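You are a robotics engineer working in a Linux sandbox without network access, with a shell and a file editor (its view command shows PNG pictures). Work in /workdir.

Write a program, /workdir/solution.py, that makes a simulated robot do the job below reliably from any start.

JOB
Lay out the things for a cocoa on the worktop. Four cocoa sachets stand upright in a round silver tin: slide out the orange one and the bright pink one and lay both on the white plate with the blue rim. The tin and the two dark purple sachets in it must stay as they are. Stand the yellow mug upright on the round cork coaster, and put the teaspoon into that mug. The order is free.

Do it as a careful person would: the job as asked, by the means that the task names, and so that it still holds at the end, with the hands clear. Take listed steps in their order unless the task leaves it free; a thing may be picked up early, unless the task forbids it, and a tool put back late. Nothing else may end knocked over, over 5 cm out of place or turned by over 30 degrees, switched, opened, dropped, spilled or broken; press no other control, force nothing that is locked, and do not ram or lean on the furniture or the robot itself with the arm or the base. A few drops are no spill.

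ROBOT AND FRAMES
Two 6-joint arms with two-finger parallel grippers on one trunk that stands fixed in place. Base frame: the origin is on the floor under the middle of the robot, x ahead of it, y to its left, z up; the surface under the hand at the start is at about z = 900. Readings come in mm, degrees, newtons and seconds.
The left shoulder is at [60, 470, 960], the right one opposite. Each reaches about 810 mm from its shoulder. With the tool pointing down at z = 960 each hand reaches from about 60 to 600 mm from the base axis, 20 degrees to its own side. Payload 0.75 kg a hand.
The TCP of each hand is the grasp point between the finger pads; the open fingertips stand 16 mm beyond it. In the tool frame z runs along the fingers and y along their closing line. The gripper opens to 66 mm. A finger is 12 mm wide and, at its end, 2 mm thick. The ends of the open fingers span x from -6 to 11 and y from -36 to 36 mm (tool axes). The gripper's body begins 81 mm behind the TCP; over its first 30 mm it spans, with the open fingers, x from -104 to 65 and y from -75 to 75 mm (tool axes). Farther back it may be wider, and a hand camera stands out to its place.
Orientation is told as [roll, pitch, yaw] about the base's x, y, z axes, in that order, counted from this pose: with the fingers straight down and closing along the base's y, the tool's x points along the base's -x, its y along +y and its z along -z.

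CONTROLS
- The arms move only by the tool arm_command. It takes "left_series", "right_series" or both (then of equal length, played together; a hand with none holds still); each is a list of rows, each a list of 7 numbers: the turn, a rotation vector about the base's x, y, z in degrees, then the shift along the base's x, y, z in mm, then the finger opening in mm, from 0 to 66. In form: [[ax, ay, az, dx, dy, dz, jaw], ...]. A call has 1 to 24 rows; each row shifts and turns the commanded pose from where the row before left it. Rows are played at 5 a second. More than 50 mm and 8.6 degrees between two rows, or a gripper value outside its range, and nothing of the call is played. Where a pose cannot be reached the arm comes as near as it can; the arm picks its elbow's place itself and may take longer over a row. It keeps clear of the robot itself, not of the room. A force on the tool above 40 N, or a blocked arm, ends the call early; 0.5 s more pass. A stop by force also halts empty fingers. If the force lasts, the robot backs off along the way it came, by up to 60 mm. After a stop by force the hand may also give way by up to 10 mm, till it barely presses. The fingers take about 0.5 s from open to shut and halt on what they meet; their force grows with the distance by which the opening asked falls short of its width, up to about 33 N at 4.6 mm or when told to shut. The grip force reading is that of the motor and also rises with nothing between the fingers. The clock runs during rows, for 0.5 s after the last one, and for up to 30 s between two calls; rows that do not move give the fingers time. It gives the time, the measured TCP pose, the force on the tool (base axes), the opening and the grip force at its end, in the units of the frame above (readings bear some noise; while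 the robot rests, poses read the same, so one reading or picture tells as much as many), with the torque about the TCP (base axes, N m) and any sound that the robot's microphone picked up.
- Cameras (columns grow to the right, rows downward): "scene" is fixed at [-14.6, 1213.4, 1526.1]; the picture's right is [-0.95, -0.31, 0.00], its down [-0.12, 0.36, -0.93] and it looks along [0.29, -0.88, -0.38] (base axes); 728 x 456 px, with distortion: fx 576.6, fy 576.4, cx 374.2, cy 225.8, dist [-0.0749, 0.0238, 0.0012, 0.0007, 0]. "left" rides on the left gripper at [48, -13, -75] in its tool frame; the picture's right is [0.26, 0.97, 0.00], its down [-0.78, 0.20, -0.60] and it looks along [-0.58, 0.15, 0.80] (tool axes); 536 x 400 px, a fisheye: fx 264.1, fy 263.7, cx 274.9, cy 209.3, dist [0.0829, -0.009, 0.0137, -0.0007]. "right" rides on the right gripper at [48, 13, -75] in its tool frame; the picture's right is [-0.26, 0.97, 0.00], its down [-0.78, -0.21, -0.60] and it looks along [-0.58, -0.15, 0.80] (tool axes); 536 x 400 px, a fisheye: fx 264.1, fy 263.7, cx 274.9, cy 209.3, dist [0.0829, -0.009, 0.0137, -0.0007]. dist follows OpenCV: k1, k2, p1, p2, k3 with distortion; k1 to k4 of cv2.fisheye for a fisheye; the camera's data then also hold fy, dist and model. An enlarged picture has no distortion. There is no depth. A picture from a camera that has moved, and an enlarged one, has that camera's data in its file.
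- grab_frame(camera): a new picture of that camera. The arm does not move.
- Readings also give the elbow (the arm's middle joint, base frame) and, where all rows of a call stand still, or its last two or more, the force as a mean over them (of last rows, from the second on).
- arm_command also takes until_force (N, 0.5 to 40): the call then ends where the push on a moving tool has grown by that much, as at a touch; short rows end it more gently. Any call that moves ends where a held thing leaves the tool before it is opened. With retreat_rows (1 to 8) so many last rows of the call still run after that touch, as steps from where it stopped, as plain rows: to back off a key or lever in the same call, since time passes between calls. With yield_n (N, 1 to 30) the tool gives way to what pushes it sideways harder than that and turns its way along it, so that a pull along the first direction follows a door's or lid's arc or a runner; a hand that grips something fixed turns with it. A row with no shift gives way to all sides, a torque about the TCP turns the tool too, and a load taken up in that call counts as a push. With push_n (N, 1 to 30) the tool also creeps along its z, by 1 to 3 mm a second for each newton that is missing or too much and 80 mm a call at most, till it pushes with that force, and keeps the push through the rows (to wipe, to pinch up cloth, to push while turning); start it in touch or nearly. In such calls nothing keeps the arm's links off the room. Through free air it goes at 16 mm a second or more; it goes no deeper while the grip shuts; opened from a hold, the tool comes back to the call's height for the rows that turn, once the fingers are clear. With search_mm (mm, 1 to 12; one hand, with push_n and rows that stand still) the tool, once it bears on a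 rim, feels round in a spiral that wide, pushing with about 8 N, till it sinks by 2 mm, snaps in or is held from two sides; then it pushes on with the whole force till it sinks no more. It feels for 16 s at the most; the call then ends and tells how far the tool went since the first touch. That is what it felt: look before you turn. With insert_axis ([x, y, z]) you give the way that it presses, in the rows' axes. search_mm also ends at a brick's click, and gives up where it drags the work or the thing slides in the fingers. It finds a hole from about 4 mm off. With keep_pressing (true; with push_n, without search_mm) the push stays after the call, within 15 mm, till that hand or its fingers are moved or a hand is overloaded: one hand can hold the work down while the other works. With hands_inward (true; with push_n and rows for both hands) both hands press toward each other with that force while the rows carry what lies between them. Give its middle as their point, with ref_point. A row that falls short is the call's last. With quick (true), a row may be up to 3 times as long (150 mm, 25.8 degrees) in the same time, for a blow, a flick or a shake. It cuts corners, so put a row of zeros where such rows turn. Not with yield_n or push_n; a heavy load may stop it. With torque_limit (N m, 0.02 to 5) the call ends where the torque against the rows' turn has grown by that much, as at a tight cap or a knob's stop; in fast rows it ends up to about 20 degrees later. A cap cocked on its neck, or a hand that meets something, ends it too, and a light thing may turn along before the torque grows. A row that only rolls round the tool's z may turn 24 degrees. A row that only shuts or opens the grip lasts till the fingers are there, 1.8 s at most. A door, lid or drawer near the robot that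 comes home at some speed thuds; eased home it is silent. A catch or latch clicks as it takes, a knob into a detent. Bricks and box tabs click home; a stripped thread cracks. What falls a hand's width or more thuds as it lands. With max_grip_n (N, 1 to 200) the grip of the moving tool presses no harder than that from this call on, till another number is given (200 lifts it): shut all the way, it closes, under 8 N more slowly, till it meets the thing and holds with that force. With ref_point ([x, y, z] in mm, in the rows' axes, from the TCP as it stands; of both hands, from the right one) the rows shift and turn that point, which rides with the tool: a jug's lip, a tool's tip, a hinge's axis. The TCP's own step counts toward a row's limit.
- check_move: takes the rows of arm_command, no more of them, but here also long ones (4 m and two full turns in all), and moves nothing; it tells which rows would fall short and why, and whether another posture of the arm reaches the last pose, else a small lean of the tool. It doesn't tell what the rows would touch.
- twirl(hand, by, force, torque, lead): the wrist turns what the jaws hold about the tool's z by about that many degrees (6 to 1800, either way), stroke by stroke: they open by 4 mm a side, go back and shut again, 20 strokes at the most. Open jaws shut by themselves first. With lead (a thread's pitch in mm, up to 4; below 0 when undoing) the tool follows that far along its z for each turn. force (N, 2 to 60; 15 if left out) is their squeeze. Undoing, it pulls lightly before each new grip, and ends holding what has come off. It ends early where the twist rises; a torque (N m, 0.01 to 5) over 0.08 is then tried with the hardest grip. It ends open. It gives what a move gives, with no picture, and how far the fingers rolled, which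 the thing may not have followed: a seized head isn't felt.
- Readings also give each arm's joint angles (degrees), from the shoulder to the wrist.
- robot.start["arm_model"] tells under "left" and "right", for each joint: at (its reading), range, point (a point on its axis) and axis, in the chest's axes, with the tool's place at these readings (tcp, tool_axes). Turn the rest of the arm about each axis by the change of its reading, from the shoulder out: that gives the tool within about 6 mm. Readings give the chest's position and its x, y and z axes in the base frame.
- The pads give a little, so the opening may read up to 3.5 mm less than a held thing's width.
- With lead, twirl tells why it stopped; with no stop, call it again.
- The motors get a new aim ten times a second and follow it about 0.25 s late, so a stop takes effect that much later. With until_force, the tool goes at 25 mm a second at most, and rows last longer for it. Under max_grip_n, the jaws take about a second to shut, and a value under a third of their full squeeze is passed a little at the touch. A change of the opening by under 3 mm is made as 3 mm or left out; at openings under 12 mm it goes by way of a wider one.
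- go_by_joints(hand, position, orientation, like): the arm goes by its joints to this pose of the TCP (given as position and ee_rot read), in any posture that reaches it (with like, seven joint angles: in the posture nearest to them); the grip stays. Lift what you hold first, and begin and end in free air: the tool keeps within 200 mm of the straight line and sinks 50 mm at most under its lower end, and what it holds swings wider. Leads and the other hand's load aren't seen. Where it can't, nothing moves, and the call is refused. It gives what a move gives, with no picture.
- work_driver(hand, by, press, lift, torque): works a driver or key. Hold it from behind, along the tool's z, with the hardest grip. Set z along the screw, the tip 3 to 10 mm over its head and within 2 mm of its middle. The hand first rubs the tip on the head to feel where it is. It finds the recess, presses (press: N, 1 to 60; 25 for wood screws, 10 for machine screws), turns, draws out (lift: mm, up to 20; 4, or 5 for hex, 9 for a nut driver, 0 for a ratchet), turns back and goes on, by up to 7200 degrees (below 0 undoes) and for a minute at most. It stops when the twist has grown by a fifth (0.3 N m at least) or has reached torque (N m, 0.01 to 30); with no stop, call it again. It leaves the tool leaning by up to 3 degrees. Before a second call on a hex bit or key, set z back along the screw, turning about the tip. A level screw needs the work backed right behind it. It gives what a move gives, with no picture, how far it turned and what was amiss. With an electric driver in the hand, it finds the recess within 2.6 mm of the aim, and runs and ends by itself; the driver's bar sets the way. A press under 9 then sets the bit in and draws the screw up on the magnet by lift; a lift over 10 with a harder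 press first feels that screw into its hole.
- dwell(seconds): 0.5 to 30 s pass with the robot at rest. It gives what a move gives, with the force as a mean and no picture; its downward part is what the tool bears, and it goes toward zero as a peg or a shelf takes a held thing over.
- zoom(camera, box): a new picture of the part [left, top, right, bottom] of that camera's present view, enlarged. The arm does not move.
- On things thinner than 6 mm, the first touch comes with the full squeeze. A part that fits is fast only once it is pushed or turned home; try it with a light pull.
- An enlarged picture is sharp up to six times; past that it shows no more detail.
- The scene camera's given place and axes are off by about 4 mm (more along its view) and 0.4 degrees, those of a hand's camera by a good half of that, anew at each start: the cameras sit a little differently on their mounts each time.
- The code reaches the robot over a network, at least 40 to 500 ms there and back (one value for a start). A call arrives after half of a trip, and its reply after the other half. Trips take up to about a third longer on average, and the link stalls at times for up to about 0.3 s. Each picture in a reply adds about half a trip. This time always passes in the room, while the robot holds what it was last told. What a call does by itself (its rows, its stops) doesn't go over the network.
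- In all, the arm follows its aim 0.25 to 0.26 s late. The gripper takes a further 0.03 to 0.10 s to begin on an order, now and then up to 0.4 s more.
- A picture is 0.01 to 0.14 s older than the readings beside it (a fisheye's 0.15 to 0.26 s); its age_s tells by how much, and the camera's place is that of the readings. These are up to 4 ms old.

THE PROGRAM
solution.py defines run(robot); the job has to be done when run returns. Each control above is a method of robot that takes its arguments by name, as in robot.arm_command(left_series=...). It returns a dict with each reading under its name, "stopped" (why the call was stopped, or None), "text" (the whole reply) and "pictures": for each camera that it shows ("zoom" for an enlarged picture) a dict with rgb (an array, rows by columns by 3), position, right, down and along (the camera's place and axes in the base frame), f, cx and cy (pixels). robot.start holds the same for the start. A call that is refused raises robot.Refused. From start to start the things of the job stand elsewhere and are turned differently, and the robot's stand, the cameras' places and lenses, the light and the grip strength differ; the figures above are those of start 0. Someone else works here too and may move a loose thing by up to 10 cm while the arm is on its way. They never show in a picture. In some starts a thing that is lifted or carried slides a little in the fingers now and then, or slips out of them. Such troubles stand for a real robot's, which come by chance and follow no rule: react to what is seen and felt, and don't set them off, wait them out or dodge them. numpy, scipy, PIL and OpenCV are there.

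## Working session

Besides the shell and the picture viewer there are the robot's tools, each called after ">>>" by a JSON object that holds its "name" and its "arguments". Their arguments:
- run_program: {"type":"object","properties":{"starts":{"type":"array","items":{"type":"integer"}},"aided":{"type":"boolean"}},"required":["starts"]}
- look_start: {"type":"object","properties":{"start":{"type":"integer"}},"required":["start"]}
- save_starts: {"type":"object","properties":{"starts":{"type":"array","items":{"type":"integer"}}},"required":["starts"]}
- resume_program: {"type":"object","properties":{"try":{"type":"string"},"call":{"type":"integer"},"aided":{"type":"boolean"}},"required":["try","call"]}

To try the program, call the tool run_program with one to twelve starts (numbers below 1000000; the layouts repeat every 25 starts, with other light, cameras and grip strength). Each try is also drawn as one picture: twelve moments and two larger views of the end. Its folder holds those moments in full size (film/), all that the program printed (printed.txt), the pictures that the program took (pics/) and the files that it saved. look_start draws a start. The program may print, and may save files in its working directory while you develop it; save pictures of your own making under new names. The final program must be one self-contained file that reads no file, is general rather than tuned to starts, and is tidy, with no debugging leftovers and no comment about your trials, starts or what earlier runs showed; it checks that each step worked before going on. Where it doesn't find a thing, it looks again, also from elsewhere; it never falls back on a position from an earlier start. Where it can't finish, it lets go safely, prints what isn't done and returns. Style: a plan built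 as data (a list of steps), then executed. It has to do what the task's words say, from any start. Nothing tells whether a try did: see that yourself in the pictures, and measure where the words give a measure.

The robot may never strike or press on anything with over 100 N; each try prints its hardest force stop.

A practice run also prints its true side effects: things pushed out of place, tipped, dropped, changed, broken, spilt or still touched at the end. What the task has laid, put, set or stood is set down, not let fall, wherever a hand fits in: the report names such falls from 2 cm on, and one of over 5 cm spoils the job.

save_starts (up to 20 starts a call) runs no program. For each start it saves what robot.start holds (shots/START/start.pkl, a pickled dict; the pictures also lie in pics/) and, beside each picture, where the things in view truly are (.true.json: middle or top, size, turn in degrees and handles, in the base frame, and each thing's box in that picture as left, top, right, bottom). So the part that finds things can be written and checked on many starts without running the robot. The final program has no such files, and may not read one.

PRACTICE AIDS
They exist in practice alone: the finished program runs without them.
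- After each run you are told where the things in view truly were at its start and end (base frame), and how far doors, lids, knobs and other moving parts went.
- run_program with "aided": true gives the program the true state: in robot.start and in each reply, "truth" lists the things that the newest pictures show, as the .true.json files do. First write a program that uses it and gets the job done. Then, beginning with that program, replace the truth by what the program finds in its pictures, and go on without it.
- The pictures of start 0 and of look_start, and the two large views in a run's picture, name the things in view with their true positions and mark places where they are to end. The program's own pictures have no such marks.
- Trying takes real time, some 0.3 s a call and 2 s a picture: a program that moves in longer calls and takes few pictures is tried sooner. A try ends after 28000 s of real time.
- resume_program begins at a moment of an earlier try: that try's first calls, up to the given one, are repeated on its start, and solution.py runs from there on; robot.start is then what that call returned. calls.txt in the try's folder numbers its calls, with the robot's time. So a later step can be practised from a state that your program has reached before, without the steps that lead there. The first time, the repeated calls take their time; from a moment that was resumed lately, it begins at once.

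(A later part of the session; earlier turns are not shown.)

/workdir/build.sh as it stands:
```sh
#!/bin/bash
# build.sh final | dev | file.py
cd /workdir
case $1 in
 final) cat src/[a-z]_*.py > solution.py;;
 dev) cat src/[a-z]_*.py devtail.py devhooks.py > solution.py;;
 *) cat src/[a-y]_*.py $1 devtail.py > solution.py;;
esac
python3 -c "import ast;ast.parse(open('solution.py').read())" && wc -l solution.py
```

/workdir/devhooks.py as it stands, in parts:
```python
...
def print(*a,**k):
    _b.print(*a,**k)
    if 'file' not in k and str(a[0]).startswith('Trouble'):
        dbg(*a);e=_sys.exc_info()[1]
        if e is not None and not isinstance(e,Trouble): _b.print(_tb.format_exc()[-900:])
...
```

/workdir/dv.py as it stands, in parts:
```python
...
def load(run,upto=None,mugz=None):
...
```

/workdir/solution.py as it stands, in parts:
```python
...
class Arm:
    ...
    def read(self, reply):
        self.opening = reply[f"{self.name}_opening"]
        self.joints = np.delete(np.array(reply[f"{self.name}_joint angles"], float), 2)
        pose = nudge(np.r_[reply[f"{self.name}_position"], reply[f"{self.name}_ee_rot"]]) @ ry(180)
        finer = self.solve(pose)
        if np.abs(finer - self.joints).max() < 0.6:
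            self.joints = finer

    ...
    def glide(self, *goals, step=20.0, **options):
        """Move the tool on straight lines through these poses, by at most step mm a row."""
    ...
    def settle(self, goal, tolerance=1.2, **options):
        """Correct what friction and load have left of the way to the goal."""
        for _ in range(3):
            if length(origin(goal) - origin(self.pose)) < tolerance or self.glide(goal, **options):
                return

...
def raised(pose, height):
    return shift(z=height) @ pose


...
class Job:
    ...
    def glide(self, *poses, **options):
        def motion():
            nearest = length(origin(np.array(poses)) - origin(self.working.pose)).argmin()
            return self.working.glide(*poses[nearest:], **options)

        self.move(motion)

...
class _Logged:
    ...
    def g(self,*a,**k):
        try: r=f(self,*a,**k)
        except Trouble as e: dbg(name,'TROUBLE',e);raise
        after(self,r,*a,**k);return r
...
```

View /workdir/runs/015_start113/film.png

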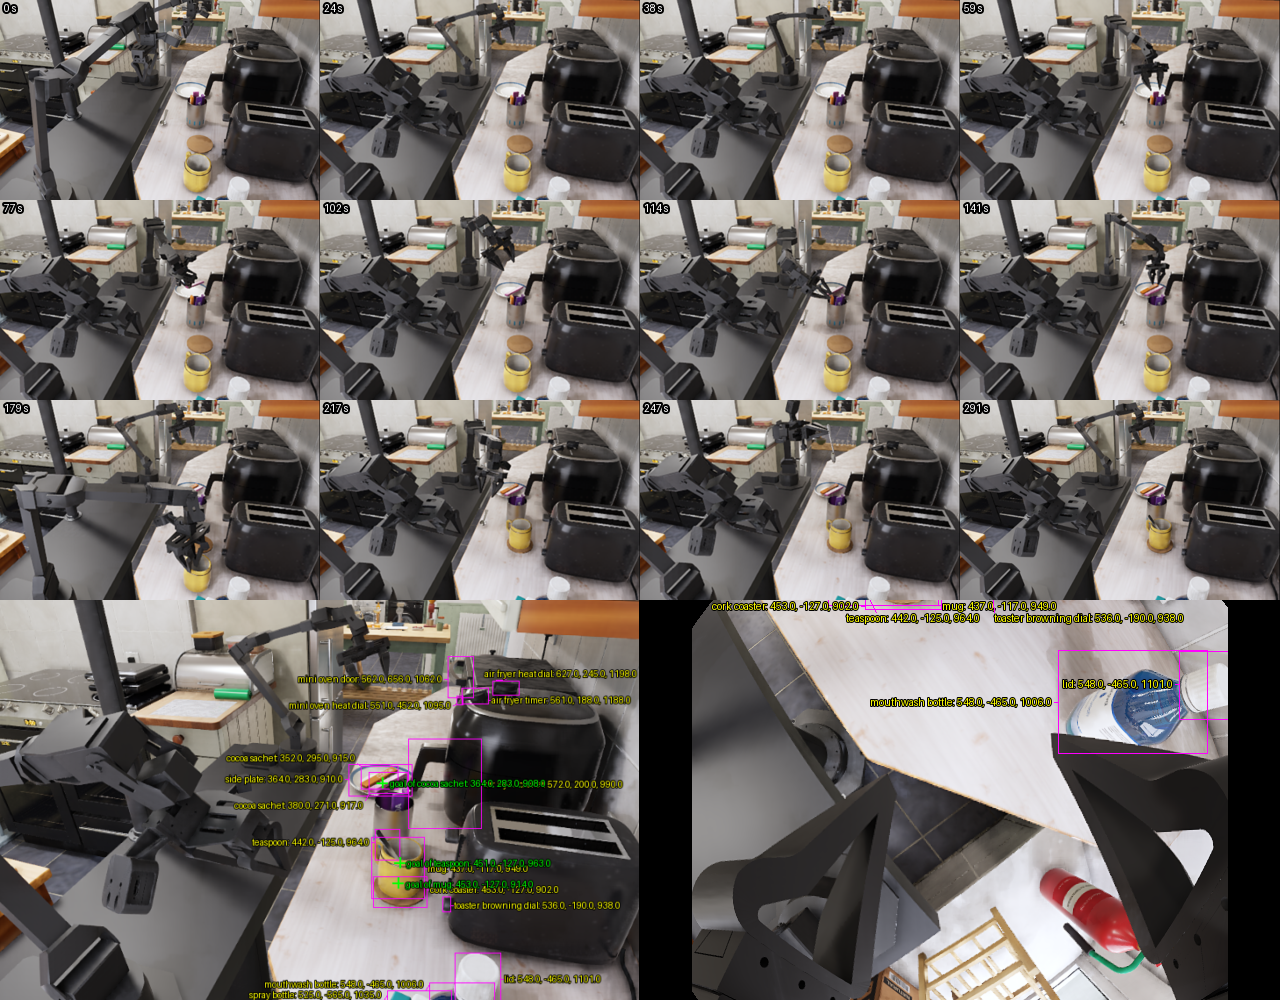

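```bash
cd /workdir; ./build.sh dev; cat >> solution.py <<'EOF'

PLAN=PLAN[2:3]
_close=Job.close
def _close2(s,g):
    g.arm.glide(raised(g.pose,14),step=8);g.arm.settle(raised(g.pose,14));_close(s,g)
Job.close=_close2
EOF
```

```text
1820 solution.py
```

>>> {"name": "run_program", "arguments": {"starts": [13,17,16], "aided": true}}

```text
start 13: the program ran to its end; ended at 114 s after 49 calls; force stops 0; side effects: none; picture: runs/016_start13/film.png
truly, at the start (base frame, mm): cocoa sachet middle [399.0, -9.0, 971.0], turned -67.0 degrees; side plate middle [364.0, 283.0, 910.0], turned 23.0 degrees; cocoa sachet middle [411.0, 21.0, 974.0], turned -157.0 degrees; mug middle [451.0, -292.0, 944.0], turned 125.0 degrees; cork coaster middle [453.0, -127.0, 902.0], turned -156.0 degrees; teaspoon middle [281.0, 10.0, 904.0], turned -84.0 degrees; mini oven heat dial middle [551.0, 452.0, 1095.0], turned to 0.0 degrees (shut 0.0, open 240.0); cocoa sachet middle [429.0, -21.0, 974.0], turned 23.0 degrees; mini oven timer middle [551.0, 452.0, 975.0], turned to 0.0 degrees (shut 0.0, open 210.0); cocoa sachet middle [441.0, 9.0, 971.0], turned 113.0 degrees; sachet tin middle [420.0, 0.0, 957.0], turned 0.0 degrees; toaster browning dial middle [537.0, -190.0, 938.0], turned to 100.0 degrees (shut 0.0, open 250.0); mini oven door middle [561.0, 656.0, 1062.0], turned to 0.0 degrees (shut 0.0, open 86.0); toaster cancel button middle [540.0, -130.0, 938.0], slid to -0.0 (shut 0.0, open 2.0); toaster lever middle [646.0, -160.0, 1026.0], slid to -0.0 (shut 0.0, open 76.0); air fryer timer middle [561.0, 188.0, 1188.0], turned to 0.0 degrees (shut 0.0, open 210.0)
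truly, at the end (base frame, mm): cocoa sachet middle [399.0, -9.0, 971.0], turned -67.0 degrees; side plate middle [364.0, 283.0, 910.0], turned 23.0 degrees; cocoa sachet middle [411.0, 21.0, 974.0], turned -157.0 degrees; mug middle [443.0, -118.0, 949.0], turned 137.0 degrees; cork coaster middle [453.0, -127.0, 902.0], turned -156.0 degrees; teaspoon middle [281.0, 10.0, 904.0], turned -84.0 degrees; second spray bottle trigger middle [490.0, -556.0, 1125.0], turned to -0.0 degrees (shut 0.0, open 20.0); lid middle [548.0, -465.0, 1101.0], turned -160.0 degrees; mouthwash bottle middle [548.0, -465.0, 1006.0], turned -160.0 degrees; spray bottle middle [525.0, -565.0, 1035.0], turned -15.0 degrees; air fryer timer middle [561.0, 188.0, 1188.0], turned to 0.0 degrees (shut 0.0, open 210.0); air fryer heat dial middle [627.0, 245.0, 1198.0], turned to 0.0 degrees (shut 0.0, open 240.0); mini oven door middle [561.0, 656.0, 1062.0], turned to 0.0 degrees (shut 0.0, open 86.0); air fryer basket middle [572.0, 200.0, 990.0], slid to 0.0 (shut 0.0, open 200.0); toaster browning dial middle [537.0, -190.0, 938.0], turned to 100.0 degrees (shut 0.0, open 250.0); toaster cancel button middle [540.0, -130.0, 938.0], slid to -0.0 (shut 0.0, open 2.0)
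truly, parts that move: mini oven heat dial turns from 0 (shut) to 240 (open) degrees: 0 at the start, 0 to 0 on the way, 0 at the end; mini oven timer turns from 0 (shut) to 210 (open) degrees: 0 at the start, 0 to 0 on the way, 0 at the end; toaster browning dial turns from 0 (shut) to 250 (open) degrees: 100 at the start, 100 to 100 on the way, 100 at the end; mini oven door turns from 0 (shut) to 86 (open) degrees: 0 at the start, 0 to 0 on the way, 0 at the end; toaster cancel button slides from 0 (shut) to 2 (open) mm: -0 at the start, -0 to -0 on the way, -0 at the end; toaster lever slides from 0 (shut) to 76 (open) mm: -0 at the start, -0 to -0 on the way, -0 at the end; air fryer timer turns from 0 (shut) to 210 (open) degrees: 0 at the start, 0 to 0 on the way, 0 at the end; air fryer heat dial turns from 0 (shut) to 240 (open) degrees: 0 at the start, 0 to 0 on the way, 0 at the end
All done.
real 397 s, cpu 11 s, robot 114 s, 50 calls

start 17: the program ran to its end; ended at 89 s after 46 calls; force stops 0; side effects: none; picture: runs/016_start17/film.png
truly, at the start (base frame, mm): cocoa sachet middle [399.0, 41.0, 971.0], turned -67.0 degrees; side plate middle [365.0, 305.0, 910.0], turned -92.0 degrees; cocoa sachet middle [411.0, 71.0, 974.0], turned -157.0 degrees; mug middle [375.0, -248.0, 944.0], turned -90.0 degrees; cork coaster middle [471.0, -80.0, 902.0], turned -169.0 degrees; teaspoon middle [301.0, 28.0, 904.0], turned 90.0 degrees; cocoa sachet middle [429.0, 29.0, 974.0], turned 23.0 degrees; cocoa sachet middle [441.0, 59.0, 971.0], turned 113.0 degrees; sachet tin middle [420.0, 50.0, 957.0], turned 0.0 degrees; air fryer timer middle [561.0, 238.0, 1188.0], turned to 0.0 degrees (shut 0.0, open 210.0); toaster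 browning dial middle [537.0, -140.0, 938.0], turned to 100.0 degrees (shut 0.0, open 250.0); toaster cancel button middle [540.0, -80.0, 938.0], slid to -0.0 (shut 0.0, open 2.0); air fryer basket middle [572.0, 250.0, 990.0], slid to 0.0 (shut 0.0, open 200.0); air fryer heat dial middle [627.0, 295.0, 1198.0], turned to 0.0 degrees (shut 0.0, open 240.0); lid middle [548.0, -415.0, 1101.0], turned -160.0 degrees; toaster lever middle [646.0, -110.0, 1026.0], slid to -0.0 (shut 0.0, open 76.0)
truly, at the end (base frame, mm): cocoa sachet middle [399.0, 41.0, 971.0], turned -67.0 degrees; side plate middle [365.0, 305.0, 910.0], turned -92.0 degrees; cocoa sachet middle [411.0, 71.0, 974.0], turned -157.0 degrees; mug middle [485.0, -87.0, 949.0], turned -28.0 degrees; cork coaster middle [471.0, -80.0, 902.0], turned -169.0 degrees; teaspoon middle [301.0, 28.0, 904.0], turned 90.0 degrees; second spray bottle trigger middle [490.0, -506.0, 1125.0], turned to -0.0 degrees (shut 0.0, open 20.0); lid middle [548.0, -415.0, 1101.0], turned -160.0 degrees; mini oven heat dial middle [551.0, 502.0, 1095.0], turned to 0.0 degrees (shut 0.0, open 240.0); spray bottle middle [525.0, -515.0, 1035.0], turned -15.0 degrees; mouthwash bottle middle [548.0, -415.0, 1006.0], turned -160.0 degrees; air fryer timer middle [561.0, 238.0, 1188.0], turned to 0.0 degrees (shut 0.0, open 210.0); mini oven timer middle [551.0, 502.0, 975.0], turned to 0.0 degrees (shut 0.0, open 210.0); air fryer heat dial middle [627.0, 295.0, 1198.0], turned to 0.0 degrees (shut 0.0, open 240.0); air fryer basket middle [572.0, 250.0, 990.0], slid to 0.0 (shut 0.0, open 200.0); mini oven door middle [561.0, 706.0, 1062.0], turned to 0.0 degrees (shut 0.0, open 86.0)
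truly, parts that move: air fryer timer turns from 0 (shut) to 210 (open) degrees: 0 at the start, 0 to 0 on the way, 0 at the end; toaster browning dial turns from 0 (shut) to 250 (open) degrees: 100 at the start, 100 to 100 on the way, 100 at the end; toaster cancel button slides from 0 (shut) to 2 (open) mm: -0 at the start, -0 to -0 on the way, -0 at the end; air fryer basket slides from 0 (shut) to 200 (open) mm: 0 at the start, 0 to 0 on the way, 0 at the end; air fryer heat dial turns from 0 (shut) to 240 (open) degrees: 0 at the start, 0 to 0 on the way, 0 at the end; toaster lever slides from 0 (shut) to 76 (open) mm: -0 at the start, -0 to -0 on the way, -0 at the end; mini oven heat dial turns from 0 (shut) to 240 (open) degrees: 0 at the start, 0 to 0 on the way, 0 at the end; mini oven timer turns from 0 (shut) to 210 (open) degrees: 0 at the start, 0 to 0 on the way, 0 at the end
All done.
real 311 s, cpu 9 s, robot 89 s, 47 calls

start 16: the program ran to its end; ended at 98 s after 51 calls; force stops 0; side effects: none; picture: runs/016_start16/film.png
truly, at the start (base frame, mm): cocoa sachet middle [399.0, 41.0, 971.0], turned -67.0 degrees; side plate middle [369.0, 313.0, 910.0], turned 158.0 degrees; cocoa sachet middle [411.0, 71.0, 974.0], turned -157.0 degrees; mug middle [462.0, -229.0, 944.0], turned 90.0 degrees; cork coaster middle [358.0, -94.0, 902.0], turned -16.0 degrees; teaspoon middle [307.0, 73.0, 904.0], turned 90.0 degrees; cocoa sachet middle [429.0, 29.0, 974.0], turned 23.0 degrees; cocoa sachet middle [441.0, 59.0, 971.0], turned 113.0 degrees; sachet tin middle [420.0, 50.0, 957.0], turned 0.0 degrees; air fryer timer middle [561.0, 238.0, 1188.0], turned to 0.0 degrees (shut 0.0, open 210.0); toaster browning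 dial middle [536.0, -140.0, 938.0], turned to 100.0 degrees (shut 0.0, open 250.0); toaster cancel button middle [540.0, -80.0, 938.0], slid to -0.0 (shut 0.0, open 2.0); air fryer basket middle [572.0, 250.0, 990.0], slid to 0.0 (shut 0.0, open 200.0); air fryer heat dial middle [627.0, 295.0, 1198.0], turned to 0.0 degrees (shut 0.0, open 240.0); toaster lever middle [646.0, -110.0, 1026.0], slid to -0.0 (shut 0.0, open 76.0); lid middle [548.0, -415.0, 1101.0], turned -160.0 degrees
truly, at the end (base frame, mm): cocoa sachet middle [399.0, 41.0, 971.0], turned -67.0 degrees; side plate middle [369.0, 313.0, 910.0], turned 158.0 degrees; cocoa sachet middle [411.0, 71.0, 974.0], turned -157.0 degrees; mug middle [353.0, -80.0, 949.0], turned 115.0 degrees; cork coaster middle [358.0, -94.0, 902.0], turned -17.0 degrees; teaspoon middle [307.0, 73.0, 904.0], turned 90.0 degrees; second spray bottle trigger middle [489.0, -506.0, 1125.0], turned to -0.0 degrees (shut 0.0, open 20.0); lid middle [548.0, -415.0, 1101.0], turned -160.0 degrees; mini oven heat dial middle [551.0, 502.0, 1095.0], turned to 0.0 degrees (shut 0.0, open 240.0); spray bottle middle [525.0, -515.0, 1035.0], turned -15.0 degrees; mouthwash bottle middle [548.0, -415.0, 1006.0], turned -160.0 degrees; air fryer timer middle [561.0, 238.0, 1188.0], turned to 0.0 degrees (shut 0.0, open 210.0); mini oven timer middle [551.0, 502.0, 975.0], turned to 0.0 degrees (shut 0.0, open 210.0); air fryer heat dial middle [627.0, 295.0, 1198.0], turned to 0.0 degrees (shut 0.0, open 240.0); air fryer basket middle [572.0, 250.0, 990.0], slid to 0.0 (shut 0.0, open 200.0); mini oven door middle [562.0, 706.0, 1062.0], turned to 0.0 degrees (shut 0.0, open 86.0)
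truly, parts that move: air fryer timer turns from 0 (shut) to 210 (open) degrees: 0 at the start, 0 to 0 on the way, 0 at the end; toaster browning dial turns from 0 (shut) to 250 (open) degrees: 100 at the start, 100 to 100 on the way, 100 at the end; toaster cancel button slides from 0 (shut) to 2 (open) mm: -0 at the start, -0 to -0 on the way, -0 at the end; air fryer basket slides from 0 (shut) to 200 (open) mm: 0 at the start, 0 to 0 on the way, 0 at the end; air fryer heat dial turns from 0 (shut) to 240 (open) degrees: 0 at the start, 0 to 0 on the way, 0 at the end; toaster lever slides from 0 (shut) to 76 (open) mm: -0 at the start, -0 to -0 on the way, -0 at the end; mini oven heat dial turns from 0 (shut) to 240 (open) degrees: 0 at the start, 0 to 0 on the way, 0 at the end; mini oven timer turns from 0 (shut) to 210 (open) degrees: 0 at the start, 0 to 0 on the way, 0 at the end
All done.
real 334 s, cpu 9 s, robot 97 s, 52 calls
```

```bash
cd /workdir; for r in 13 17 16; do echo == $r; grep -A13 -m1 'HOLD mug' runs/016_start$r/dev.txt | grep -v travel | head -16; done; python3 - <<'EOF'
import pickle,glob
for r in (13,17,16):
    log=pickle.load(open(f'/workdir/runs/016_start{r}/log.pkl','rb'))
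    print(r,[(i,t['foot_top_z'][0],t['tilt']) for i,(n,k,rep) in enumerate(log) for t in rep.get('truth') or [] if t['name']=='mug' and i>25 and n=='grab_frame'])
EOF
```

```text
== 13
#33 HOLD mug w5.0 [ 457.1 -306.2 1002. ]
#34  glide r [ 439 -336 1010] h-53 t11 r153 err [-0.4 -0.4 -4.5] o 3.4 
#35 HOLD mug w5.0 [ 460.  -309.5  995.5]
#36  glide r [ 435 -333 1026] h-54 t12 r153 err [-0.  -0.1 -2.2] o 3.4 
#37  glide r [ 437 -161 1026] h-34 t12 r153 err [-1.5  0.8  1.1] o 3.4 
#38 HOLD mug w5.0 [ 447.2 -128.4 1017.9]
#39  glide r [ 437 -162 1013] h-31 t12 r156 err [-0.1  0.6 -5.4] o 3.4 
#40  glide r [ 437 -162 1013] h-31 t12 r156 err [-0.  -0.7 -0.5] o 3.4 
#41  glide r [ 437 -162  997] h-31 t12 r156 err [ 2.3 -0.9  2.5] o 3.4 
#42  grip r 30 -> 30.4 N 0.0
#43  glide r [ 428 -156 1077] h-28 t12 r158 err [-0.8 -1.4  5.9] o 30.4 
#43 let_go
#45 look {'mug': [452, -131, 992], 'coaster': [449, -129, 903]} 138.0
== 17
#31 HOLD mug w5.0 [ 376.9 -230.3 1000.9]
#32  glide r [ 377 -196 1010] h13 t21 r14 err [-0.5  0.3 -4.7] o 5.9 
#33 HOLD mug w5.0 [ 377.2 -228.6  999. ]
#34  glide r [ 377 -197 1023] h12 t21 r13 err [-0.5  0.7 -1.9] o 5.9 
#35  glide r [ 444  -64 1023] h72 t21 r13 err [ 0.5 -0.7 -2.6] o 5.9 
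#36 HOLD mug w5.0 [ 473.2  -80.2 1013.8]
#37  glide r [ 444  -64 1012] h75 t20 r16 err [ 0.5 -0.   1.7] o 5.9 
#38  glide r [444 -64 996] h75 t20 r16 err [-0.5  1.5  3.4] o 5.9 
#39  grip r 30 -> 29.8 N 0.0
#40  glide r [ 439  -79 1075] h76 t21 r17 err [ 0.8  0.2 -4.4] o 29.8 
#40 let_go
#42 look {'mug': [472, -78, 992], 'coaster': [473, -79, 903]} 333.0
== 16
#33 HOLD mug w5.0 [ 460.9 -246.5  998.9]
#34  glide r [ 430 -230 1010] h86 t11 r-153 err [ 0.2 -0.9 -1.5] o 3.6 
#35 HOLD mug w5.0 [ 462.5 -242.4 1003.4]
#36  glide r [ 429 -233 1021] h81 t11 r-159 err [ 0.3 -0.4 -6.5] o 3.6 
#37  glide r [ 429 -233 1021] h81 t11 r-159 err [-1.1  0.4 -2.2] o 3.6 
#38  glide r [ 323  -93 1021] h101 t11 r-159 err [-1.4 -3.4  1.3] o 3.6 
#39 HOLD mug w5.0 [ 355.4  -96.7 1019.3]
#40  glide r [ 323  -93 1007] h100 t9 r-160 err [3.1 4.  2.4] o 3.6 
#41  glide r [ 323  -93 1007] h100 t9 r-160 err [ 1.4  2.3 -1.4] o 3.6 
#42  glide r [ 323  -93 1007] h100 t9 r-160 err [ 1.   0.7 -2.7] o 3.6 
#43  glide r [ 323  -93 1007] h100 t9 r-160 err [-0.8  0.5 -0.7] o 3.6 
#44  glide r [323 -93 991] h100 t9 r-160 err [-0.4  0.   6.7] o 3.6 
#45  grip r 30 -> 29.7 N 0.0
#46  glide r [ 324 -101 1074] h97 t9 r-162 err [ 0.3 -2.6  2.9] o 29.7 
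13 [(29, 900.0, 0), (35, 909.0, 2), (38, 929.0, 3), (45, 905.0, 0), (47, 905.0, 0)]
17 [(27, 900.0, 0), (33, 912.0, 0), (36, 927.0, 0), (42, 905.0, 0), (44, 905.0, 0)]
16 [(27, 900.0, 0), (35, 916.0, 0), (39, 930.0, 1), (48, 905.0, 0), (50, 905.0, 0)]
```

```bash
cd /workdir; ./build.sh final; awk 'length>120{print FILENAME": "FNR}' solution.py; python3 -m pyflakes solution.py 2>&1 | head; cp solution.py final_017.py; rm -rf src_017; cp -r src src_017; python3 - <<'EOF'
import ast,re
s=open('/workdir/solution.py').read();t=ast.parse(s)
names=[n.name for n in ast.walk(t) if isinstance(n,(ast.FunctionDef,ast.ClassDef))]+[x.id for n in t.body if isinstance(n,ast.Assign) for tt in n.targets for x in ast.walk(tt) if isinstance(x,ast.Name)]
print([n for n in names if len(re.findall(r'\b'+n+r'\b',s))<2])
EOF
```

```text
1759 solution.py
python3.13: No module named pyflakes
[]
```

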